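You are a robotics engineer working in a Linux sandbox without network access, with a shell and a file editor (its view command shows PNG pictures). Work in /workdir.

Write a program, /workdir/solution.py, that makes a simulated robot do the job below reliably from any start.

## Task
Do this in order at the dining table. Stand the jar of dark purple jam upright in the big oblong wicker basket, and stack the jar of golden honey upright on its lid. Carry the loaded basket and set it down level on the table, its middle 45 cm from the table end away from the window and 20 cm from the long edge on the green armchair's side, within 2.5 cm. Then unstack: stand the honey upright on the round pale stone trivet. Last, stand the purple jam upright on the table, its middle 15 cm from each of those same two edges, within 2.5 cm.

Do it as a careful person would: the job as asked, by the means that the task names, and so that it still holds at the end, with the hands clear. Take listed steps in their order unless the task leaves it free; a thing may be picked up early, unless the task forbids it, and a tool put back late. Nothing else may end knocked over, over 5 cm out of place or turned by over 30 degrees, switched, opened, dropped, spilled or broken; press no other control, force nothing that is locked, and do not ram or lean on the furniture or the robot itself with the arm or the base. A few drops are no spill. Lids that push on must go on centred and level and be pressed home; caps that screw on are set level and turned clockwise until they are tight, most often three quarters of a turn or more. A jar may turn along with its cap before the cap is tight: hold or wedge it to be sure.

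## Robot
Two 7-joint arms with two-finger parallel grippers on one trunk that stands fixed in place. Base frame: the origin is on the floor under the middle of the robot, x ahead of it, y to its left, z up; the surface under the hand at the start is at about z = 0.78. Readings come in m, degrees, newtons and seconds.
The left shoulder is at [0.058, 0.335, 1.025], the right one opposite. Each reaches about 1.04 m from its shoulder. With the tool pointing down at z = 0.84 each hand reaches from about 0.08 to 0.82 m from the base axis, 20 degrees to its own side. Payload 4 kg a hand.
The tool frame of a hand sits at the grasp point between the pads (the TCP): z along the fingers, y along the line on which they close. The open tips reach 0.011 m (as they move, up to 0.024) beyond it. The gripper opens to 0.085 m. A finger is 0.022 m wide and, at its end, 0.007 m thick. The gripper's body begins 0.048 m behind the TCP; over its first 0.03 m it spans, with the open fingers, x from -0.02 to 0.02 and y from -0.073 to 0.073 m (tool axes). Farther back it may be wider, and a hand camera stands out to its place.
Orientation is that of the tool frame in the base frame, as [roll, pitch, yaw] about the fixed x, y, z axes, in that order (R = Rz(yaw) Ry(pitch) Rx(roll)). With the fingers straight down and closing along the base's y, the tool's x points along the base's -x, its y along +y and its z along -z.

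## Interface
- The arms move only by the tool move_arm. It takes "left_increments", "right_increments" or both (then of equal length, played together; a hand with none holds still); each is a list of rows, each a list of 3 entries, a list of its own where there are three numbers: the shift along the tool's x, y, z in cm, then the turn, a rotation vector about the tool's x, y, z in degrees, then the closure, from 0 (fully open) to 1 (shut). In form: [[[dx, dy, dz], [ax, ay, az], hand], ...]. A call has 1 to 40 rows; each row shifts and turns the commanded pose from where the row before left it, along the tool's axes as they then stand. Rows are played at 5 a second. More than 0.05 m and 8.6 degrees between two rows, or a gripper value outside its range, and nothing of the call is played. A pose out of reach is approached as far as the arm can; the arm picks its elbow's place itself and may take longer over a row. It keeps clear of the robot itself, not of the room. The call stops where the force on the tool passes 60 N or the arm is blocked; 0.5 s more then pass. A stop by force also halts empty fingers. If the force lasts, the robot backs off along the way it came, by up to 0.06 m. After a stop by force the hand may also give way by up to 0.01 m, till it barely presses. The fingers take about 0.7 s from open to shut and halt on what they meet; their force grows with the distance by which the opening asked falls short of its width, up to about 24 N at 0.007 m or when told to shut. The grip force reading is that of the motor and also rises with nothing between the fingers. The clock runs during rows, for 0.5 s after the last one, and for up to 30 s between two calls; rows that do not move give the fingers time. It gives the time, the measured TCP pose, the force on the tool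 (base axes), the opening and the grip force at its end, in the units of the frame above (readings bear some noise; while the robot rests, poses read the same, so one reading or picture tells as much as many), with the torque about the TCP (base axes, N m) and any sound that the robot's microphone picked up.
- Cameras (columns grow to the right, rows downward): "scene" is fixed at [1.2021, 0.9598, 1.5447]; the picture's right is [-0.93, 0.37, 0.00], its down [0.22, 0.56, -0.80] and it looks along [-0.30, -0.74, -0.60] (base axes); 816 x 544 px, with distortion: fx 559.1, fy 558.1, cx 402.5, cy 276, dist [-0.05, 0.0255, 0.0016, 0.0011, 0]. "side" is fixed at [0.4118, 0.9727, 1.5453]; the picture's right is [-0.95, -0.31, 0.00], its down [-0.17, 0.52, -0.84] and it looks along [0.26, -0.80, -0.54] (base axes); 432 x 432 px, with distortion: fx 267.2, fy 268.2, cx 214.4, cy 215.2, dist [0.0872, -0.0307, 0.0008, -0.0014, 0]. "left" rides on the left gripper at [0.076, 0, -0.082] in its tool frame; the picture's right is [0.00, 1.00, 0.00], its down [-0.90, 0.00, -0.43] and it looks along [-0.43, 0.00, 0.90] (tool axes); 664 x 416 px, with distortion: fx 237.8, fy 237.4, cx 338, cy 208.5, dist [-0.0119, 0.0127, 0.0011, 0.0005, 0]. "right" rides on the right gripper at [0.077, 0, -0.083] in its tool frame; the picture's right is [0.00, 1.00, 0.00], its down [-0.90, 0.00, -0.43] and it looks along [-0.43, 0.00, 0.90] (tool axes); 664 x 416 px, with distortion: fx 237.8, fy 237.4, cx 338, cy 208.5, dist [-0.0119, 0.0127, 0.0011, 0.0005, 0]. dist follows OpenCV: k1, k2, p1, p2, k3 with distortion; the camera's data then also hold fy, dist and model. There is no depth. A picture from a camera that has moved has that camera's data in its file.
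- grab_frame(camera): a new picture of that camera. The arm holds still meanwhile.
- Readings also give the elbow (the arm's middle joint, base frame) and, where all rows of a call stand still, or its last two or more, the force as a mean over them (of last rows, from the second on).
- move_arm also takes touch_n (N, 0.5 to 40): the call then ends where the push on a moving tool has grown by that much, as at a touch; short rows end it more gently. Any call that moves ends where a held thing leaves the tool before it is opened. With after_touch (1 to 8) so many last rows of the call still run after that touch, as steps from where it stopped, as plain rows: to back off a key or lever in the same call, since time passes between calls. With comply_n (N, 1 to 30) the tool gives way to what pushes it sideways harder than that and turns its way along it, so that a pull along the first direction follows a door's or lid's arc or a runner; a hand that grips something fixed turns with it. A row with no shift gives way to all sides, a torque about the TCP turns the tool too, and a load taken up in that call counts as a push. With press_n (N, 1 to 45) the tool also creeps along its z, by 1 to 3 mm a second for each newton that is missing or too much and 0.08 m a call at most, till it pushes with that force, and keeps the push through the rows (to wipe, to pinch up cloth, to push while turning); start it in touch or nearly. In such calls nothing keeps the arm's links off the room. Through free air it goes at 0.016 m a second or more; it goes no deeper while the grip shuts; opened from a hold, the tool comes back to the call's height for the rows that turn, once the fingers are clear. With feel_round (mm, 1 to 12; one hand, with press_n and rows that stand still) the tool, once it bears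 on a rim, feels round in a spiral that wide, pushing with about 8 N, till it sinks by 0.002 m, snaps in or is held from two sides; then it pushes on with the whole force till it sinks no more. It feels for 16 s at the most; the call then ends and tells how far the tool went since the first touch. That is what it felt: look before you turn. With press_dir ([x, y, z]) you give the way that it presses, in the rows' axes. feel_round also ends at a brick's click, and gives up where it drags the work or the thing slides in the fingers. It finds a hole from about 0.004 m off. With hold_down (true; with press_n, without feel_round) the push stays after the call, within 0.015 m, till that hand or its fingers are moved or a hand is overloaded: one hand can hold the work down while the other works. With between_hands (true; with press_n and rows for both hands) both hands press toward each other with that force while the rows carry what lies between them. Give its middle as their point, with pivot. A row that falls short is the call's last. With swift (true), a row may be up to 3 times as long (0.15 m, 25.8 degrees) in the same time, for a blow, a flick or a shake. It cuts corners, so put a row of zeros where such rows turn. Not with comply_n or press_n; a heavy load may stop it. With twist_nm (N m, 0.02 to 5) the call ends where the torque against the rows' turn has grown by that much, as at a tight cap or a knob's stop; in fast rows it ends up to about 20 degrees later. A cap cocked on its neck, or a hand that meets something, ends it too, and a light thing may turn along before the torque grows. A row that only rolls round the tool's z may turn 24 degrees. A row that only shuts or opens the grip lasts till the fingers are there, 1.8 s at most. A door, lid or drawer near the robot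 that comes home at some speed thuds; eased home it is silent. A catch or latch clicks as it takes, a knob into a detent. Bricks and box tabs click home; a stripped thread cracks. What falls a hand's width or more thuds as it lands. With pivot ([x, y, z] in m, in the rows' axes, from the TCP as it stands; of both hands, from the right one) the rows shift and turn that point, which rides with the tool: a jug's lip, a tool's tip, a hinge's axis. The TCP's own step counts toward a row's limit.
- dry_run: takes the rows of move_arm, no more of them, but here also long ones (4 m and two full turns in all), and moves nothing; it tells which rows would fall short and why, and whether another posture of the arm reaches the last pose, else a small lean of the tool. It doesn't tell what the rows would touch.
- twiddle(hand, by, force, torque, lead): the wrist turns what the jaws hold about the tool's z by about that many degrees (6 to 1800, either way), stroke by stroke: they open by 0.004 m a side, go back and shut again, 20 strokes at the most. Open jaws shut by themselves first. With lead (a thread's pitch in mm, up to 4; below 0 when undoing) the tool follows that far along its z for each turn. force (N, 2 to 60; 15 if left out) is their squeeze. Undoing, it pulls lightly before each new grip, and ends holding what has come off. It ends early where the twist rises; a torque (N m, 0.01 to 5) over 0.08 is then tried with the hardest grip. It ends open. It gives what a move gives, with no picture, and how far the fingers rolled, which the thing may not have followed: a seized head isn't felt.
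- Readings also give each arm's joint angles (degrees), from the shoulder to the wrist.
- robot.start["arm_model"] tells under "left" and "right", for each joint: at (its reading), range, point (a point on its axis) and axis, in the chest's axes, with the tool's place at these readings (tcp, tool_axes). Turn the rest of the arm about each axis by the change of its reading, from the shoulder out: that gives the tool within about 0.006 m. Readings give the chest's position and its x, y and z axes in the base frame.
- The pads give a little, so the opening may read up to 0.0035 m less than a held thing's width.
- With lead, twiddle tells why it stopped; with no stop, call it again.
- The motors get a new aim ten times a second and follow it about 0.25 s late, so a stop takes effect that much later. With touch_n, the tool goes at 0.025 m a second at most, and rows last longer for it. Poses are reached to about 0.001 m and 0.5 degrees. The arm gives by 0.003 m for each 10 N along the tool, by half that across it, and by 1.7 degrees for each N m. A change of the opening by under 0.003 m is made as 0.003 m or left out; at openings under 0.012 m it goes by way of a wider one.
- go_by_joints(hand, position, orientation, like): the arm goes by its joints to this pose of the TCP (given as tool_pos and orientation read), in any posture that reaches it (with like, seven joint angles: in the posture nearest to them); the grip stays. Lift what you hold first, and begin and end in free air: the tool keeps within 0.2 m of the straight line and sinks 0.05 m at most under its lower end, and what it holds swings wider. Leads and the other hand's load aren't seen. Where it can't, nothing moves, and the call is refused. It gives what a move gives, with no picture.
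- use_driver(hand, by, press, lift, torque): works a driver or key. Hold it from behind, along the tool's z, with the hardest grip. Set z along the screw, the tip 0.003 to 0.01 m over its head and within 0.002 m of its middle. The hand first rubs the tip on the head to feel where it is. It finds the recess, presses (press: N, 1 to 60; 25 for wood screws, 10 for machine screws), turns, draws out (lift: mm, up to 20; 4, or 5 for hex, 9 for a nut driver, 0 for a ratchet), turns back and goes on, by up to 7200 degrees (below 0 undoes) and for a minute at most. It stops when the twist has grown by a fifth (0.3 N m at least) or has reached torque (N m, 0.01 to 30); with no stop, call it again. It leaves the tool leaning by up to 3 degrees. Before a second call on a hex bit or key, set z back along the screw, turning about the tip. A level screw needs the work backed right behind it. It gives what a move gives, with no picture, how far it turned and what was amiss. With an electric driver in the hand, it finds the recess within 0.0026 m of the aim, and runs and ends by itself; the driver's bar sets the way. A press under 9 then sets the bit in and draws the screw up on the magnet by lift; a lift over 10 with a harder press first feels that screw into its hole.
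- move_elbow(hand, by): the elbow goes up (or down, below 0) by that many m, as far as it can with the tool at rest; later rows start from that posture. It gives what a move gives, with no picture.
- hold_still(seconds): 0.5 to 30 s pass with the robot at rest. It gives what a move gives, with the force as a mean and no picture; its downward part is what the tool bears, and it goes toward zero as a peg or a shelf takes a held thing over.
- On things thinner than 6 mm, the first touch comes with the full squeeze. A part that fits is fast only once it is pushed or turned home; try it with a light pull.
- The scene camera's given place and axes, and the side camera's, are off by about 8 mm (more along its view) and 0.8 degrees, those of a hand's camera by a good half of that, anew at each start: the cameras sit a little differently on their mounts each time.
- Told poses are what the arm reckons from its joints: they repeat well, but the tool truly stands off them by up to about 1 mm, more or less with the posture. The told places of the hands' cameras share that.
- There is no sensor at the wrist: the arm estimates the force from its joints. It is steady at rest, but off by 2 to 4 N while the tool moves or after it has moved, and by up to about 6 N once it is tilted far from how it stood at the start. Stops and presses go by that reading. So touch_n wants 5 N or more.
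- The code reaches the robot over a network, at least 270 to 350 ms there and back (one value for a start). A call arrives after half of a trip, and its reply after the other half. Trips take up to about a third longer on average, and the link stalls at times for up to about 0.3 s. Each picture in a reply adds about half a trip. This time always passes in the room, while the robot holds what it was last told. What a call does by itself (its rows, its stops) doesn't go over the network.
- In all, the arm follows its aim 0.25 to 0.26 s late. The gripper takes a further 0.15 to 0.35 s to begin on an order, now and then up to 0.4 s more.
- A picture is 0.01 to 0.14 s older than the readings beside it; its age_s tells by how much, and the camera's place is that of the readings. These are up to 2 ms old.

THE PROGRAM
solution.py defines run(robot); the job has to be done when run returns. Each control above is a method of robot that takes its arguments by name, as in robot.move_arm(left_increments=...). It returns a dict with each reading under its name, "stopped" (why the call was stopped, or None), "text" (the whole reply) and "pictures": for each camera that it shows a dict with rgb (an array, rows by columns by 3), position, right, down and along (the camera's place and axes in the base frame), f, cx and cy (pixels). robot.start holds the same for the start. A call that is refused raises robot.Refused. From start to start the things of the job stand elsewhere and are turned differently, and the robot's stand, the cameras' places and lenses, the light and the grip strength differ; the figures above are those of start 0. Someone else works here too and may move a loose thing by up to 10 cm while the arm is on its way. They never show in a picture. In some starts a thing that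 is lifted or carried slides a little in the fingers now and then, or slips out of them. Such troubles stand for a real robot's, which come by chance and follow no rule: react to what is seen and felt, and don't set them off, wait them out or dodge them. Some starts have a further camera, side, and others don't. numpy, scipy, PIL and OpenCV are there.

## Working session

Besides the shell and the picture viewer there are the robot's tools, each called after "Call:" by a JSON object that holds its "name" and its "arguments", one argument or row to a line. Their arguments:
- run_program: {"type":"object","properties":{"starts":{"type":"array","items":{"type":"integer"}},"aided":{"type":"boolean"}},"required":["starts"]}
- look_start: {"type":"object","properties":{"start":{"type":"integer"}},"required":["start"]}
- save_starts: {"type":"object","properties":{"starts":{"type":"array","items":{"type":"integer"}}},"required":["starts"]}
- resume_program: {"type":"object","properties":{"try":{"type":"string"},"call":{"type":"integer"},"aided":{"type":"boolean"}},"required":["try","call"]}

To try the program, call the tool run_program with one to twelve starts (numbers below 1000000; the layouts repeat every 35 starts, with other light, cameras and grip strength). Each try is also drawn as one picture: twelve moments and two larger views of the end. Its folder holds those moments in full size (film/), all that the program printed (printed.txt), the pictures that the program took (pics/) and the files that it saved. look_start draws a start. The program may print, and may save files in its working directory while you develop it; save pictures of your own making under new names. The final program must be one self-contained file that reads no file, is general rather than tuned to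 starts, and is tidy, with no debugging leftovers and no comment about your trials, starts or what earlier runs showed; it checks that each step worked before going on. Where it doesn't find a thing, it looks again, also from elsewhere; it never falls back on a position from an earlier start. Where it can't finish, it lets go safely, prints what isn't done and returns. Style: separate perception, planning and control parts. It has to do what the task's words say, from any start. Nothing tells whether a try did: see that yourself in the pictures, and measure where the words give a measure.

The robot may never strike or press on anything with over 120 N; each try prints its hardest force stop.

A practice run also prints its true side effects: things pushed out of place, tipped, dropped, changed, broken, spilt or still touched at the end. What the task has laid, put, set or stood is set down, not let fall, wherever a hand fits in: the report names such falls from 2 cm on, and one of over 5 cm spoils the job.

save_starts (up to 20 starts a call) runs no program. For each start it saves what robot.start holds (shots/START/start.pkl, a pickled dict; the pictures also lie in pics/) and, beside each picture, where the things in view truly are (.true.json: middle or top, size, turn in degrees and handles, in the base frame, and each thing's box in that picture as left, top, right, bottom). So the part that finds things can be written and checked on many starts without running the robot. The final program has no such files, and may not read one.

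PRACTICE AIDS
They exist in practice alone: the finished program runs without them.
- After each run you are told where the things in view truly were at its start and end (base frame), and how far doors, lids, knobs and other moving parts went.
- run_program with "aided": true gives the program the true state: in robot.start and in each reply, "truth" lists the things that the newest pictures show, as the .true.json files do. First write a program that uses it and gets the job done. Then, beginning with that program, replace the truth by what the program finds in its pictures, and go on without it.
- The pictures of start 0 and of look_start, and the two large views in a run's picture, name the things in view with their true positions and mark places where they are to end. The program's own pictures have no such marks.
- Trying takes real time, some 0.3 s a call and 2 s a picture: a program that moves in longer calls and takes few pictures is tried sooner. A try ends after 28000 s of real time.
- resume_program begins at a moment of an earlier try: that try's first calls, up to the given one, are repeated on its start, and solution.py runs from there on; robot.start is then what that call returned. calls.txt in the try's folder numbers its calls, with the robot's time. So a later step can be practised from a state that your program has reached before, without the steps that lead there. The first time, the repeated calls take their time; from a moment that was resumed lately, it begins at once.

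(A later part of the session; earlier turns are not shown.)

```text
truly, at the start (base frame, m): jar of plum jam middle [0.312, 0.132, 0.827], turned -145.0 degrees; wicker basket top [0.499, -0.145, 0.788], turned 180.0 degrees; jar of honey middle [0.746, 0.252, 0.827], turned 38.0 degrees; wicker basket middle [0.499, -0.145, 0.845], turned 180.0 degrees; dining table top [0.85, 0.18, 0.78], turned 180.0 degrees; round trivet middle [0.824, 0.051, 0.79], turned -50.0 degrees; remote control middle [0.4, -0.34, 0.789], turned -90.0 degrees; remote control power key middle [0.47, -0.34, 0.801], slid to -0.0 (shut 0.0, open 0.003)
truly, at the end (base frame, m): jar of plum jam middle [0.33, 0.21, 0.827], turned -136.0 degrees; wicker basket top [0.627, 0.163, 0.788], turned -135.0 degrees; jar of honey middle [0.825, 0.051, 0.846], turned 68.0 degrees; wicker basket middle [0.627, 0.163, 0.845], turned -135.0 degrees; dining table top [0.85, 0.18, 0.78], turned 180.0 degrees; round trivet middle [0.824, 0.051, 0.79], turned -50.0 degrees
truly, parts that move: remote control power key slides from 0 (shut) to 3 (open) mm: -0 at the start, -0 to -0 on the way, -0 at the end
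, 0]  
  #110 241.7 r n8 [0.6284, 0.1642, 1.0043] [179.9, -25.0, 41.5] F [0.2, -1.0, -6.5] M [0.26, -0.08, -0.02] g 0.0671 32.6 J [40, 47, -1, 47, 1, 60, 0]  
      T jar of plum jam [0.628, 0.164, 0.981] -138.0 0
  #111 246.3 r n19 [0.2615, 0.1439, 1.0046] [-180.0, -24.9, 44.0] F [1.5, -1.2, -5.3] M [0.13, 0.26, 0.11] g 0.0671 32.2 J [76, 16, 2, 101, 17, 42, -40]  
      T jar of plum jam [0.261, 0.144, 0.981] -136.0 0
  #114 249.4 r n5 [0.3303, 0.2104, 1.0053] [-180.0, -24.8, 43.9] F [-0.7, -0.4, -4.9] M [0.02, -0.23, -0.01] g 0.0671 32.0 J [71, 27, 3, 84, 12, 46, -30]  
      T jar of plum jam [0.33, 0.21, 0.981] -136.0 0
  #115 252.7 r n11 [0.331, 0.2092, 0.8622] [-180.0, -24.8, 43.9] F [0.0, 0.1, -4.9] M [0.12, -0.07, -0.14] g 0.0671 32.4 J [72, 37, 6, 96, 15, 24, -36]  
      T jar of plum jam [0.331, 0.209, 0.839] -136.0 0
  #117 255.9 r n12 [0.3305, 0.2103, 0.8506] [-180.0, -24.9, 44.0] F [1.1, 0.1, -1.7] M [0.1, -0.06, 0.04] g 0.0671 32.5 J [73, 38, 7, 97, 15, 23, -37] stopped in row 9 (right hand): the force on the tool changed by as much as was asked; the commanded pose now l 
      T jar of plum jam [0.33, 0.21, 0.827] -136.0 0
set down True [0.     0.0004 0.    ]
  #118 257.8 r n2 [0.3308, 0.2097, 0.8508] [-180.0, -24.9, 44.0] F [0.5, -0.5, 0.8] M [0.19, -0.02, 0.04] g 0.0851 0.0 J [73, 38, 7, 97, 15, 23, -37]  
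  #119 259.7 r n5 [0.304, 0.1841, 0.9277] [-180.0, -24.9, 44.0] F [-0.9, -1.2, -0.8] M [0.4, -0.03, 0.2] g 0.0851 0.0 J [75, 28, 6, 99, 14, 32, -37]  
placed jam [ 0.  0. -0.]
  #121 261.3 l n0 [0.3998, 0.5801, 1.18] [-179.8, -35.0, -60.2] F [-2.1, 2.6, 0.6] M [-0.37, -0.19, -0.18] g 0.0848 0.0 J [-72, 24, -24, 63, -24, 105, 105]  
  #121 261.3 r n0 [0.3044, 0.1842, 0.9273] [-180.0, -24.9, 44.0] F [-0.8, -1.3, -0.7] M [0.41, -0.01, 0.2] g 0.0851 0.1 J [75, 28, 6, 99, 14, 32, -37]  
like [-58.  23.   0.  64.   0. 112. 118.] [0.1079, 0.494, 1.409] [0.1172 0.4872 1.4124]
  #122 263.5 r n6 [0.305, 0.1847, 1.0809] [-180.0, -24.9, 44.0] F [0.7, -1.0, -2.4] M [0.42, 0.13, -0.04] g 0.0851 0.0 J [72, 20, 3, 81, 11, 57, -30]  
  #123 271.4 l n0 [0.3998, 0.5801, 1.18] [-179.8, -35.0, -60.2] F [-1.6, 1.8, 0.0] M [-0.28, -0.24, -0.05] g 0.0848 0.2 J [-72, 24, -24, 63, -24, 105, 105]  
  #123 271.4 r n0 [0.3995, -0.5804, 1.1801] [179.9, -34.9, 60.1] F [1.4, 0.0, 0.0] M [0.14, 0.15, -0.02] g 0.0851 0.1 J [-71, 24, -23, 63, -24, 105, 105]  
like [-58.  22.   0.  64.   0. 112. 118.] [0.109, -0.4929, 1.409] [ 0.1202 -0.4848  1.4136]
real time 525 cpu 3

start 9: the program ran to its end; ended at 263 s after 124 calls; force stops 0; side effects: none; picture: runs/006_start9/film.png
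truly, at the start (base frame, m): jar of plum jam middle [0.588, 0.318, 0.827], turned -82.0 degrees; wicker basket top [0.513, -0.117, 0.788], turned 180.0 degrees; jar of honey middle [0.528, 0.099, 0.827], turned -81.0 degrees; wicker basket middle [0.513, -0.117, 0.845], turned 180.0 degrees; dining table top [0.85, 0.18, 0.78], turned 180.0 degrees; round trivet middle [0.838, 0.047, 0.79], turned -110.0 degrees; remote control power key middle [0.47, -0.34, 0.801], slid to -0.0 (shut 0.0, open 0.003); remote control middle [0.4, -0.34, 0.789], turned -90.0 degrees
truly, at the end (base frame, m): jar of plum jam middle [0.331, 0.211, 0.827], turned -88.0 degrees; wicker basket top [0.627, 0.164, 0.788], turned -142.0 degrees; jar of honey middle [0.838, 0.047, 0.846], turned -37.0 degrees; wicker basket middle [0.627, 0.164, 0.845], turned -142.0 degrees; dining table top [0.85, 0.18, 0.78], turned 180.0 degrees; round trivet middle [0.838, 0.047, 0.79], turned -110.0 degrees
truly, parts that move: remote control power key slides from 0 (shut) to 3 (open) mm: -0 at the start, -0 to -0 on the way, -0 at the end
[0.21, 0.21, 0.25] g 0.0664 33.6 J [40, 47, -2, 48, 1, 60, 0]  
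      T jar of plum jam [0.626, 0.166, 0.981] -86.0 0
  #112 238.2 r n19 [0.2614, 0.1437, 1.005] [-179.9, -24.9, 43.6] F [1.3, -1.0, -3.4] M [-0.01, 0.38, 0.31] g 0.0656 31.5 J [78, 16, 5, 101, 16, 42, -40]  
      T jar of plum jam [0.261, 0.144, 0.981] -87.0 1
  #115 241.2 r n5 [0.3307, 0.2102, 1.0049] [-179.9, -24.9, 43.6] F [0.3, -1.6, -4.9] M [0.16, 0.21, 0.31] g 0.0656 30.8 J [70, 27, 3, 84, 12, 46, -31]  
      T jar of plum jam [0.33, 0.211, 0.98] -87.0 1
  #116 244.3 r n11 [0.3298, 0.2097, 0.8628] [-179.9, -24.8, 43.6] F [0.9, -1.7, -3.9] M [0.11, 0.29, 0.39] g 0.0656 31.4 J [73, 37, 6, 96, 15, 25, -37]  
      T jar of plum jam [0.33, 0.21, 0.838] -87.0 1
      T jar of plum jam [0.33, 0.21, 0.839] -87.0 1
  #118 247.5 r n12 [0.3305, 0.2106, 0.8518] [179.6, -24.8, 43.8] F [1.1, -2.2, -0.9] M [0.11, 0.28, 0.39] g 0.0656 31.5 J [73, 38, 7, 97, 15, 23, -38] stopped in row 9 (right hand): the force on the tool changed by as much as was asked; the commanded pose now l 
      T jar of plum jam [0.33, 0.211, 0.827] -87.0 0
set down True [0.0001 0.0009 0.0008]
  #119 249.4 r n2 [0.3306, 0.2105, 0.8519] [179.7, -24.8, 43.8] F [0.9, -0.8, 1.0] M [-0.02, 0.29, 0.15] g 0.0851 0.1 J [73, 38, 7, 97, 15, 23, -37]  
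      T jar of plum jam [0.331, 0.211, 0.827] -88.0 0
  #120 251.2 r n5 [0.304, 0.1848, 0.929] [179.8, -25.1, 43.7] F [1.3, -1.6, 0.3] M [0.27, 0.4, 0.35] g 0.0851 0.2 J [75, 28, 7, 99, 15, 32, -37]  
placed jam [ 0.001  0.001 -0.   ]
  #122 252.9 l n0 [0.4002, 0.5799, 1.18] [179.9, -34.7, -59.8] F [0.0, 1.5, -1.9] M [-0.24, -0.24, -0.15] g 0.0847 0.0 J [-71, 24, -22, 63, -25, 106, 105]  
  #122 252.9 r n0 [0.3042, 0.1849, 0.9286] [179.8, -25.1, 43.7] F [1.2, -1.7, 0.5] M [0.29, 0.41, 0.36] g 0.0851 0.1 J [75, 28, 7, 99, 15, 32, -37]  
like [-57.  23.   0.  63.   0. 112. 117.] [0.111, 0.492, 1.4101] [0.1171 0.4872 1.4121]
  #123 255.2 r n6 [0.3039, 0.1852, 1.0809] [179.8, -25.1, 43.7] F [0.9, 0.3, 1.1] M [-0.03, 0.35, 0.07] g 0.0851 0.0 J [73, 20, 4, 81, 12, 57, -31]  
  #124 263.0 l n0 [0.4002, 0.5799, 1.18] [179.9, -34.7, -59.8] F [0.0, 1.8, -1.7] M [-0.22, -0.29, -0.13] g 0.0847 0.1 J [-71, 24, -22, 63, -25, 106, 105]  
  #124 263.0 r n0 [0.4002, -0.5799, 1.1802] [-179.9, -34.8, 59.8] F [0.1, -1.3, 1.3] M [0.03, 0.34, 0.31] g 0.0851 0.1 J [-72, 24, -24, 63, -24, 105, 104]  
like [-58.  22.   0.  64.   0. 112. 118.] [0.1069, -0.495, 1.409] [ 0.119  -0.4858  1.4135]
real time 512 cpu 3

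start 10: the program ran to its end; ended at 258 s after 123 calls; force stops 0; side effects: none; picture: runs/006_start10/film.png
truly, at the start (base frame, m): jar of plum jam middle [0.467, 0.202, 0.827], turned 2.0 degrees; wicker basket top [0.384, -0.092, 0.788], turned 180.0 degrees; jar of honey middle [0.731, 0.299, 0.827], turned -147.0 degrees; wicker basket middle [0.384, -0.092, 0.845], turned 180.0 degrees; dining table top [0.85, 0.18, 0.78], turned 180.0 degrees; round trivet middle [0.81, 0.071, 0.79], turned -132.0 degrees; remote control middle [0.4, -0.34, 0.789], turned -90.0 degrees; remote control power key middle [0.47, -0.34, 0.801], slid to -0.0 (shut 0.0, open 0.003)
truly, at the end (base frame, m): jar of plum jam middle [0.33, 0.211, 0.827], turned 19.0 degrees; wicker basket top [0.618, 0.167, 0.788], turned -120.0 degrees; jar of honey middle [0.811, 0.071, 0.846], turned -140.0 degrees; wicker basket middle [0.618, 0.167, 0.845], turned -120.0 degrees; dining table top [0.85, 0.18, 0.78], turned 180.0 degrees; round trivet middle [0.81, 0.071, 0.79], turned -132.0 degrees
truly, parts that move: remote control power key slides from 0 (shut) to 3 (open) mm: -0 at the start, -0 to -0 on the way, -0 at the end
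4.8, 42.1] F [0.1, 0.9, -4.4] M [-0.09, 0.04, -0.32] g 0.0669 37.5 J [41, 46, -1, 49, 1, 60, 0]  
      T jar of plum jam [0.619, 0.168, 0.981] 17.0 0
  #111 234.6 r n18 [0.2618, 0.1443, 1.0052] [180.0, -24.8, 43.7] F [0.2, -0.3, -6.6] M [0.09, -0.08, -0.04] g 0.0669 37.6 J [76, 16, 3, 100, 17, 43, -41]  
      T jar of plum jam [0.263, 0.145, 0.982] 19.0 0
  #114 237.4 r n5 [0.3286, 0.2084, 1.0051] [-179.9, -25.0, 44.1] F [0.3, -0.1, -4.5] M [0.15, 0.19, -0.1] g 0.0669 37.7 J [71, 26, 3, 85, 12, 46, -30]  
      T jar of plum jam [0.33, 0.209, 0.982] 19.0 0
  #115 240.4 r n11 [0.3285, 0.2102, 0.8622] [-179.9, -25.0, 44.1] F [0.7, -1.7, -5.7] M [0.28, -0.07, -0.08] g 0.0669 37.1 J [73, 37, 7, 97, 15, 24, -37]  
      T jar of plum jam [0.33, 0.211, 0.839] 19.0 0
      T jar of plum jam [0.33, 0.211, 0.838] 19.0 0
  #117 243.6 r n12 [0.329, 0.2107, 0.8505] [-179.9, -25.1, 44.1] F [-0.2, -0.8, -2.7] M [0.08, -0.15, -0.08] g 0.0669 37.2 J [73, 38, 7, 97, 15, 22, -37] stopped in row 10 (right hand): the force on the tool changed by as much as was asked; the commanded pose now  
      T jar of plum jam [0.33, 0.211, 0.827] 19.0 0
set down True [0.0002 0.0014 0.0003]
  #118 245.2 r n2 [0.329, 0.2101, 0.8508] [-179.9, -25.1, 44.1] F [0.4, -0.5, -0.4] M [0.1, -0.24, -0.09] g 0.0851 0.0 J [73, 38, 7, 97, 15, 22, -37]  
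  #119 247.0 r n5 [0.3027, 0.1848, 0.9278] [-179.9, -25.1, 44.1] F [-0.8, 0.4, -0.8] M [0.0, -0.21, -0.07] g 0.0851 0.1 J [75, 28, 6, 99, 15, 31, -37]  
placed jam [ 0.     0.001 -0.   ]
  #121 248.5 l n0 [0.3999, 0.5801, 1.1806] [179.6, -35.0, -59.5] F [0.1, -2.1, 1.0] M [0.26, 0.03, -0.1] g 0.0851 0.0 J [-71, 24, -23, 63, -24, 106, 105]  
  #121 248.5 r n0 [0.303, 0.1851, 0.9276] [-179.9, -25.0, 44.1] F [-0.7, 0.3, -0.9] M [0.03, -0.2, -0.07] g 0.0851 0.1 J [75, 28, 6, 99, 15, 31, -37]  
like [-59.  23.   0.  63.   0. 113. 119.] [0.1098, 0.4941, 1.409] [0.1236 0.4824 1.4115]
  #122 250.6 r n6 [0.3026, 0.1846, 1.0805] [-179.9, -25.1, 44.1] F [-1.4, -0.4, 0.6] M [0.22, -0.15, -0.17] g 0.0851 0.0 J [73, 19, 3, 82, 11, 57, -30]  
  #123 258.3 l n0 [0.3999, 0.5801, 1.1806] [179.6, -35.0, -59.5] F [-0.7, -2.5, 0.3] M [0.25, -0.08, 0.07] g 0.0851 0.1 J [-71, 24, -23, 63, -24, 106, 105]  
  #123 258.3 r n0 [0.3997, -0.5803, 1.1801] [-180.0, -34.8, 60.1] F [1.3, -0.2, -1.6] M [0.09, 0.15, -0.01] g 0.0851 0.0 J [-71, 24, -22, 63, -25, 106, 105]  
like [-58.  22.   0.  64.   0. 112. 118.] [0.111, -0.4929, 1.4091] [ 0.1205 -0.4847  1.4133]
real time 493 cpu 2

start 14: the program crashed; ended at 222 s after 93 calls; force stops 0; side effects: preserve is still touched; picture: runs/006_start14/film.png
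truly, at the start (base frame, m): jar of plum jam middle [0.496, 0.24, 0.827], turned -96.0 degrees; wicker basket top [0.494, -0.181, 0.788], turned 180.0 degrees; jar of honey middle [0.687, 0.244, 0.827], turned -133.0 degrees; wicker basket middle [0.494, -0.181, 0.845], turned 180.0 degrees; dining table top [0.9, 0.13, 0.78], turned 180.0 degrees; round trivet middle [0.948, 0.047, 0.79], turned -35.0 degrees
truly, at the end (base frame, m): jar of plum jam middle [0.677, 0.113, 0.835], turned -99.0 degrees; wicker basket top [0.677, 0.113, 0.788], turned -135.0 degrees; jar of honey middle [0.934, 0.04, 0.847], turned -112.0 degrees; wicker basket middle [0.677, 0.113, 0.845], turned -135.0 degrees; dining table top [0.9, 0.13, 0.78], turned 180.0 degrees; round trivet middle [0.948, 0.047, 0.79], turned -35.0 degrees; apricot middle [1.139, 0.023, 0.819], turned -110.0 degrees; apricot middle [1.141, -0.052, 0.819], turned -58.0 degrees; apricot middle [1.152, -0.016, 0.807], turned 105.0 degrees; apricot middle [1.179, 0.031, 0.808], turned 5.0 degrees; apricot middle [1.177, -0.028, 0.834], turned -160.0 degrees; apricot middle [1.194, 0.01, 0.838], turned 26.0 degrees; apricot middle [1.178, -0.062, 0.807], turned -39.0 degrees; apricot middle [1.204, 0.058, 0.818], turned 1.0 degrees; apricot middle [1.205, -0.016, 0.807], turned -66.0 degrees; fruit dish middle [1.205, -0.015, 0.807], turned 180.0 degrees
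truly, parts that move: remote control power key slides from 0 (shut) to 3 (open) mm: -0 at the start, -0 to -0 on the way, -0 at the end
ery row is in reach
  #85 206.3 r n2 [0.6322, 0.1, 0.9787] [179.4, -60.1, 16.4] F [-2.5, -1.7, -1.2] M [0.21, -0.28, -0.09] g 0.0851 0.1 J [82, 48, 56, 100, 34, -6, -76]  
  #86 209.3 r n11 [0.6783, 0.1132, 0.9523] [179.5, -60.1, 16.4] F [-1.7, -0.7, -3.2] M [0.25, -0.4, -0.03] g 0.0851 0.1 J [74, 53, 51, 92, 33, -6, -76]  
  #88 212.2 r n2 [0.6782, 0.1136, 0.9528] [179.5, -60.1, 16.3] F [-0.1, -2.6, -1.6] M [0.25, -0.25, 0.12] g 0.0663 44.0 J [75, 53, 51, 92, 33, -6, -76]  
      T jar of honey [0.678, 0.114, 0.929] -130.0 0
  #89 213.8 r n3 [0.6778, 0.1138, 1.0047] [-179.9, -60.0, 15.9] F [-0.1, -2.1, -7.0] M [0.28, -0.2, 0.27] g 0.0663 43.5 J [72, 45, 45, 89, 37, 1, -72]  
      T jar of honey [0.677, 0.114, 0.981] -129.0 0
  #90 217.6 r n11 [0.7922, -0.0554, 1.007] [-179.9, -60.0, 33.1] F [-1.3, -2.5, -8.5] M [0.45, -0.31, 0.18] g 0.0663 43.9 J [33, 43, 33, 87, 72, -34, -76]  
      T jar of honey [0.792, -0.056, 0.983] -112.0 0
      T jar of honey [0.792, -0.055, 0.983] -112.0 0
  #93 222.0 r n10 [0.9373, 0.0408, 0.8696] [-178.9, -52.0, 32.3] F [-1.0, -1.8, -3.1] M [0.0, -0.4, 0.0] g 0.0663 43.6 J [28, 78, 45, 28, 102, -38, -137] stopped in row 10 (right hand): the arm was blocked; the commanded pose is now the measured one 
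      T jar of honey [0.934, 0.04, 0.847] -112.0 2
real time 423 cpu 8
Traceback (most recent call last):
  File "solution.py", line 756, in run
    try: _run(Spy(robot))
         ~~~~^^^^^^^^^^^^
  File "solution.py", line 727, in run
    Job(robot).run()
    ~~~~~~~~~~~~~~^^
  File "solution.py", line 721, in run
    self.move_jar("honey", "trivet")
    ~~~~~~~~~~~~~^^^^^^^^^^^^^^^^^^^
  File "solution.py", line 670, in move_jar
    arms.move({hand: raised(shifted(place, 0.02 * UP), JAR_TRAVEL_Z)}, LOADED_SPEED)
    ~~~~~~~~~^^^^^^^^^^^^^^^^^^^^^^^^^^^^^^^^^^^^^^^^^^^^^^^^^^^^^^^^^^^^^^^^^^^^^^^
  File "solution.py", line 547, in move
    self.follow({hand: self.pose(hand) + eased(count)[:, None] * way for hand, way in ways.items()})
    ~~~~~~~~~~~^^^^^^^^^^^^^^^^^^^^^^^^^^^^^^^^^^^^^^^^^^^^^^^^^^^^^^^^^^^^^^^^^^^^^^^^^^^^^^^^^^^^^
  File "solution.py", line 528, in follow
    raise Setback(stopped)
<run_path>.Setback: stopped in row 10 (right hand): the arm was blocked; the commanded pose is now the measured one

start 20: the program ran to its end; ended at 266 s after 123 calls; force stops 0; side effects: none; picture: runs/006_start20/film.png
truly, at the start (base frame, m): jar of plum jam middle [0.705, 0.069, 0.827], turned 171.0 degrees; wicker basket top [0.388, -0.109, 0.788], turned 180.0 degrees; jar of honey middle [0.69, 0.224, 0.827], turned -5.0 degrees; wicker basket middle [0.388, -0.109, 0.845], turned 180.0 degrees; dining table top [0.9, 0.13, 0.78], turned 180.0 degrees; round trivet middle [0.874, 0.049, 0.79], turned -10.0 degrees
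truly, at the end (base frame, m): jar of plum jam middle [0.38, 0.161, 0.827], turned -149.0 degrees; wicker basket top [0.668, 0.117, 0.788], turned -120.0 degrees; jar of honey middle [0.874, 0.05, 0.846], turned 49.0 degrees; wicker basket middle [0.668, 0.117, 0.845], turned -120.0 degrees; dining table top [0.9, 0.13, 0.78], turned 180.0 degrees; round trivet middle [0.874, 0.049, 0.79], turned -10.0 degrees; remote control middle [0.45, -0.39, 0.789], turned -90.0 degrees; remote control power key middle [0.52, -0.39, 0.801], slid to -0.0 (shut 0.0, open 0.003)
truly, parts that move: remote control power key slides from 0 (shut) to 3 (open) mm: -0 at the start, -0 to -0 on the way, -0 at the end
 plum jam [0.304, 0.103, 0.982] -149.0 0
      T jar of plum jam [0.305, 0.103, 0.981] -149.0 0
  #113 242.7 r n5 [0.3798, 0.1604, 1.0049] [180.0, -25.1, 37.3] F [-1.2, -0.6, -6.1] M [0.13, -0.11, -0.2] g 0.0668 27.5 J [65, 24, 4, 88, 12, 45, -31]  
      T jar of plum jam [0.38, 0.16, 0.981] -149.0 0
  #114 245.8 r n11 [0.3793, 0.1599, 0.8626] [179.9, -25.1, 37.4] F [1.0, -1.6, -4.2] M [0.22, 0.14, 0.03] g 0.0668 27.6 J [67, 35, 8, 100, 16, 22, -38]  
      T jar of plum jam [0.38, 0.16, 0.839] -149.0 0
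  #116 249.1 r n12 [0.3796, 0.1606, 0.8504] [179.9, -25.1, 37.3] F [0.6, -1.6, -1.9] M [0.28, 0.18, -0.01] g 0.0668 27.4 J [68, 37, 8, 101, 16, 20, -39] stopped in row 10 (right hand): the force on the tool changed by as much as was asked; the commanded pose now  
      T jar of plum jam [0.38, 0.161, 0.827] -149.0 0
set down True [ 0.0002  0.0004 -0.0008]
  #117 250.8 r n2 [0.3796, 0.1606, 0.8504] [179.9, -25.1, 37.4] F [0.4, -0.7, 0.6] M [0.18, 0.2, -0.09] g 0.0853 0.0 J [68, 37, 8, 101, 16, 20, -39]  
  #118 252.7 r n5 [0.3502, 0.1384, 0.9279] [180.0, -25.2, 37.4] F [0.0, -1.7, -0.9] M [0.48, -0.06, -0.08] g 0.0853 0.0 J [70, 26, 7, 103, 16, 30, -38]  
placed jam [ 0.     0.001 -0.   ]
  #120 254.3 l n0 [0.3999, 0.5798, 1.1805] [180.0, -34.8, -59.9] F [-1.4, 1.0, 0.6] M [-0.01, 0.08, 0.05] g 0.0853 0.0 J [-71, 24, -23, 63, -24, 105, 105]  
  #120 254.3 r n0 [0.3505, 0.1385, 0.9274] [179.9, -25.1, 37.3] F [0.0, -1.7, -1.0] M [0.49, -0.07, -0.08] g 0.0853 0.1 J [70, 26, 7, 103, 16, 30, -38]  
like [-58.  22.   0.  64.   0. 112. 118.] [0.1089, 0.4942, 1.4091] [0.1178 0.4866 1.4132]
  #121 257.2 r n6 [0.3502, 0.1384, 1.0789] [179.9, -25.1, 37.3] F [1.2, -1.6, 0.3] M [0.33, 0.23, 0.06] g 0.0853 0.1 J [67, 17, 4, 85, 12, 56, -31]  
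  #122 265.0 l n0 [0.3999, 0.5798, 1.1805] [180.0, -34.8, -59.9] F [-1.7, 0.6, 0.1] M [-0.01, -0.02, 0.09] g 0.0853 0.0 J [-71, 24, -23, 63, -24, 106, 105]  
  #122 265.0 r n0 [0.4004, -0.5806, 1.1791] [-179.7, -34.8, 59.6] F [0.7, -1.3, 0.0] M [0.25, 0.09, 0.12] g 0.0853 0.0 J [-72, 24, -23, 63, -24, 105, 105]  
like [-58.  22.   0.  64.   0. 112. 118.] [0.1091, -0.4949, 1.4091] [ 0.1202 -0.4848  1.4136]
  #123 266.3 l n2 [0.4, 0.5799, 1.1794] [180.0, -34.8, -59.9] F [-1.6, 0.4, 0.6] M [0.12, 0.01, 0.11] g 0.0853 0.1 J [-71, 24, -23, 63, -24, 105, 105]  
  #123 266.3 r n2 [0.3996, -0.5799, 1.1802] [-179.7, -34.8, 59.6] F [-0.1, -2.0, -0.3] M [0.38, 0.04, 0.06] g 0.0853 0.0 J [-72, 24, -23, 63, -24, 105, 105]  
real time 510 cpu 3

start 23: the program crashed; ended at 84 s after 39 calls; force stops 0; side effects: preserve is still touched; picture: runs/006_start23/film.png
truly, at the start (base frame, m): jar of plum jam middle [0.454, 0.282, 0.827], turned 87.0 degrees; wicker basket top [0.53, -0.12, 0.788], turned 180.0 degrees; jar of honey middle [0.467, 0.083, 0.827], turned 90.0 degrees; wicker basket middle [0.53, -0.12, 0.845], turned 180.0 degrees; dining table top [0.9, 0.18, 0.78], turned 180.0 degrees; round trivet middle [0.96, 0.108, 0.79], turned -109.0 degrees; remote control power key middle [0.52, -0.34, 0.801], slid to -0.0 (shut 0.0, open 0.003); remote control middle [0.45, -0.34, 0.789], turned -90.0 degrees
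truly, at the end (base frame, m): jar of plum jam middle [0.53, -0.121, 0.835], turned 31.0 degrees; wicker basket top [0.53, -0.12, 0.788], turned 180.0 degrees; jar of honey middle [0.498, 0.158, 0.827], turned 91.0 degrees; wicker basket middle [0.53, -0.12, 0.845], turned 180.0 degrees; dining table top [0.9, 0.18, 0.78], turned 180.0 degrees; round trivet middle [0.96, 0.108, 0.79], turned -109.0 degrees; remote control middle [0.45, -0.34, 0.789], turned -90.0 degrees; remote control power key middle [0.52, -0.34, 0.801], slid to -0.0 (shut 0.0, open 0.003)
truly, parts that move: remote control power key slides from 0 (shut) to 3 (open) mm: -0 at the start, -0 to -0 on the way, -0 at the end
commanded pose now l 
      T jar of plum jam [0.53, -0.121, 0.835] 31.0 0
set down True [ 0.0007 -0.0002 -0.0001]
  #30 69.7 l n2 [0.5297, -0.1219, 0.8586] [179.9, -14.9, -44.2] F [-1.3, 1.6, -0.2] M [-0.28, -0.26, 0.13] g 0.0851 0.0 J [36, 47, -15, 74, 16, 46, -10]  
  #31 71.6 l n5 [0.5133, -0.1062, 0.9409] [179.9, -14.9, -44.2] F [-0.3, -0.2, -0.4] M [0.05, -0.06, 0.08] g 0.0851 0.0 J [35, 39, -17, 74, 14, 54, -9]  
placed jam [ 0.    -0.001 -0.   ]
  #33 74.2 l n5 [0.5131, -0.1066, 1.0801] [179.9, -14.9, -44.2] F [0.0, 1.5, 0.5] M [-0.08, -0.05, 0.09] g 0.0851 0.1 J [36, 35, -18, 54, 11, 77, -6]  
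  #34 76.8 l n0 [0.4505, 0.0983, 1.0805] [179.9, -14.8, -41.9] F [0.6, 0.6, -0.3] M [-0.07, -0.07, 0.25] g 0.0851 0.0 J [27, 9, -2, 92, -4, 64, 15]  
  #34 76.8 r n0 [0.3999, -0.5799, 1.18] [-179.9, -34.9, 59.9] F [1.3, 0.9, -0.5] M [-0.2, 0.35, 0.29] g 0.0851 0.0 J [-71, 24, -23, 63, -24, 106, 105]  
like [29. 10.  0. 90.  0. 65. 13.] [0.1241, 0.304, 1.44] [0.1518 0.3472 1.4354]
  #35 78.9 l n6 [0.4505, 0.0966, 0.9316] [179.9, -14.7, -42.0] F [-1.1, 1.1, -0.5] M [-0.04, -0.13, 0.14] g 0.0851 0.2 J [26, 18, -3, 110, -4, 38, 16]  
DRY every row is in reach
  #38 81.1 l n2 [0.4567, 0.0932, 0.9026] [179.9, -14.6, -42.0] F [0.4, -1.3, -0.8] M [0.23, 0.01, 0.21] g 0.0851 0.0 J [26, 22, -3, 111, -4, 33, 16]  
      T jar of honey [0.488, 0.136, 0.827] 91.0 0
  #39 83.3 l n11 [0.4614, 0.0885, 0.8855] [-179.5, -14.9, -41.8] F [-1.6, 0.3, 2.3] M [0.07, -0.11, 0.06] g 0.0857 0.3 J [27, 24, -2, 112, -4, 30, 15] stopped in row 7 (left hand): the force on the tool changed by as much as was asked; the commanded pose now li 
      T jar of honey [0.498, 0.158, 0.827] 91.0 0
real time 156 cpu 1
Traceback (most recent call last):
  File "solution.py", line 756, in run
    try: _run(Spy(robot))
         ~~~~^^^^^^^^^^^^
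  File "solution.py", line 727, in run
    Job(robot).run()
    ~~~~~~~~~~~~~~^^
  File "solution.py", line 719, in run
    self.move_jar("honey", "jam")
    ~~~~~~~~~~~~~^^^^^^^^^^^^^^^^
  File "solution.py", line 660, in move_jar
    plan = self.pick_jar(jar, support)
  File "solution.py", line 651, in pick_jar
    raise Setback(f"the hand met something on its way to the {jar}")
<run_path>.Setback: the hand met something on its way to the honey
```

```bash
cd /workdir; ls; ls src dev runs; wc -l src/*.py; cat src/a_head.py
```

```text
dev
pics
runs
shots
solution.py
src
start0
dev:
grid.py
mont.py
summ.py
t1.py
t2.py
t3.py
util.py

runs:
003_start0
004_start0
005_start1
005_start21
005_start23
006_start10
006_start14
006_start2
006_start20
006_start23
006_start3
006_start4
006_start5
006_start6
006_start7
006_start8
006_start9

src:
a_head.py
c_plan.py
d_control.py
x_spy.py
x_truth.py
  159 src/a_head.py
  285 src/c_plan.py
  256 src/d_control.py
   30 src/x_spy.py
   27 src/x_truth.py
  757 total
"""Stack two jars in a wicker basket, carry the basket, and unstack the jars.

The file has four parts: shared geometry, perception (hand cameras), planning
(reach and clearance) and control (arm motion and the steps of the job).
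Lengths are in metres and angles in degrees, in the robot's base frame.
"""
from dataclasses import dataclass, field, replace

import cv2
import numpy as np
from scipy import ndimage
from scipy.optimize import least_squares
from scipy.spatial.transform import Rotation

# ----------------------------------------------------------------------------
# The things, the job's measures, and shared geometry
# ----------------------------------------------------------------------------

HANDS = ("left", "right")
UP = np.array([0.0, 0.0, 1.0])

TABLE_Z = 0.78
JAR_HEIGHT, JAR_RADIUS = 0.094, 0.035
TRIVET_HEIGHT, TRIVET_RADIUS = 0.019, 0.09
BASKET_HEIGHT, BASKET_FLOOR, BASKET_WALL = 0.13, 0.008, 0.012
BASKET_RIM = np.array([0.18, 0.125])     # half length and half width, outside
BASKET_FOOT = np.array([0.165, 0.11])
BASKET_CORNER = 0.025
RIM_Z = TABLE_Z + BASKET_HEIGHT

BASKET_SPOT = (0.45, 0.20)               # from the table's end and its long edge
JAM_SPOT = (0.15, 0.15)


class Setback(Exception):
    """A step did not go as planned; the scene has to be looked at afresh."""


def heading(angle):
    """Horizontal unit vector(s) at this angle from the base's x axis."""
    angle = np.radians(angle)
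    return np.stack([np.cos(angle), np.sin(angle)], axis=-1)


def turned(xy, angle):
    """Horizontal vector(s) turned anticlockwise."""
    xy, (cos, sin) = np.asarray(xy), np.moveaxis(heading(angle), -1, 0)
    return np.stack([cos * xy[..., 0] - sin * xy[..., 1],
                     sin * xy[..., 0] + cos * xy[..., 1]], axis=-1)


def bearing(xy):
    xy = np.asarray(xy)
    return np.degrees(np.arctan2(xy[..., 1], xy[..., 0]))


def wrapped(angle, period=360.0):
    return (angle + period / 2) % period - period / 2


def length(vectors):
    return np.linalg.norm(vectors, axis=-1)


def at_height(xy, z):
    xy = np.asarray(xy, float)
    return np.concatenate([xy, np.broadcast_to(z, xy.shape[:-1])[..., None]], axis=-1)


def outside_oblong(xy, half, corner=BASKET_CORNER):
    """Signed distance from an oblong with round corners, centred on the origin."""
    over = np.abs(xy) - (half - corner)
    return length(np.maximum(over, 0)) + np.minimum(over.max(axis=-1), 0) - corner


def make_pose(point, azimuth, lean, roll=0.0):
    """Tool pose(s) as [x, y, z, azimuth, lean, roll].

    With no lean and no roll the fingers point down and the camera is on the
    side of the azimuth. A lean swings the fingertips toward the azimuth; a roll
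    then tips the whole hand sideways, about that horizontal direction.
    """
    return np.stack(np.broadcast_arrays(*np.moveaxis(np.asarray(point, float), -1, 0),
                                        azimuth, lean, roll), axis=-1)


def tool_axes(pose):
    """Rotation matrix (columns: the tool's x, y, z) of pose(s)."""
    angles = pose[..., [3, 5, 4]].reshape(-1, 3) * [1, 1, -1]
    matrices = Rotation.from_euler("ZXY", angles, degrees=True).as_matrix() * [1, -1, -1]
    return matrices.reshape(pose.shape[:-1] + (3, 3))


def shifted(pose, shift):
    pose = np.array(pose, float)
    pose[..., :3] += shift
    return pose


def backed(pose, distance):
    """The pose drawn back along the fingers."""
    return shifted(pose, -distance * tool_axes(pose)[..., 2])


def raised(pose, z):
    """The pose lifted straight up to at least this height."""
    pose = np.array(pose, float)
    pose[..., 2] = np.maximum(pose[..., 2], z)
    return pose


@dataclass(frozen=True)
class Placement:
    """A frame on the table top: the basket's middle or the table's corner."""
    xy: np.ndarray
    yaw: float

    def to_base(self, local):
        return self.xy + turned(local, self.yaw)

    def to_local(self, xy):
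        return turned(np.asarray(xy) - self.xy, -self.yaw)


@dataclass
class World:
    """Where the things are believed to be. Jars are given by their foot's middle."""
    table: Placement = None
    basket: Placement = None
    trivet: np.ndarray = None
    jars: dict = field(default_factory=dict)

    def spot(self, from_edges):
        """The point at these distances from the table's end and its long edge."""
        return self.table.to_base([from_edges[0], -from_edges[1]])

    def seat(self, name):
        """Where a jar's foot goes on the named support."""
        if name == "basket":
            return at_height(self.basket.xy, TABLE_Z + BASKET_FLOOR)
        if name == "trivet":
            return at_height(self.trivet, TABLE_Z + TRIVET_HEIGHT)
        if name == "table":
            return at_height(self.spot(JAM_SPOT), TABLE_Z)
        return self.jars[name] + JAR_HEIGHT * UP

    def in_basket(self, xy):
        return outside_oblong(self.basket.to_local(xy[:2]), BASKET_FOOT) < 0

    def without(self, jar):
        return replace(self, jars={name: foot for name, foot in self.jars.items() if name != jar})

    def with_basket_at(self, place):
        """The world after the basket has been moved with all that stands in it."""
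        jars = {name: at_height(place.to_base(self.basket.to_local(foot[:2])), foot[2])
                if self.in_basket(foot) else foot for name, foot in self.jars.items()}
        return replace(self, basket=place, jars=jars)
```

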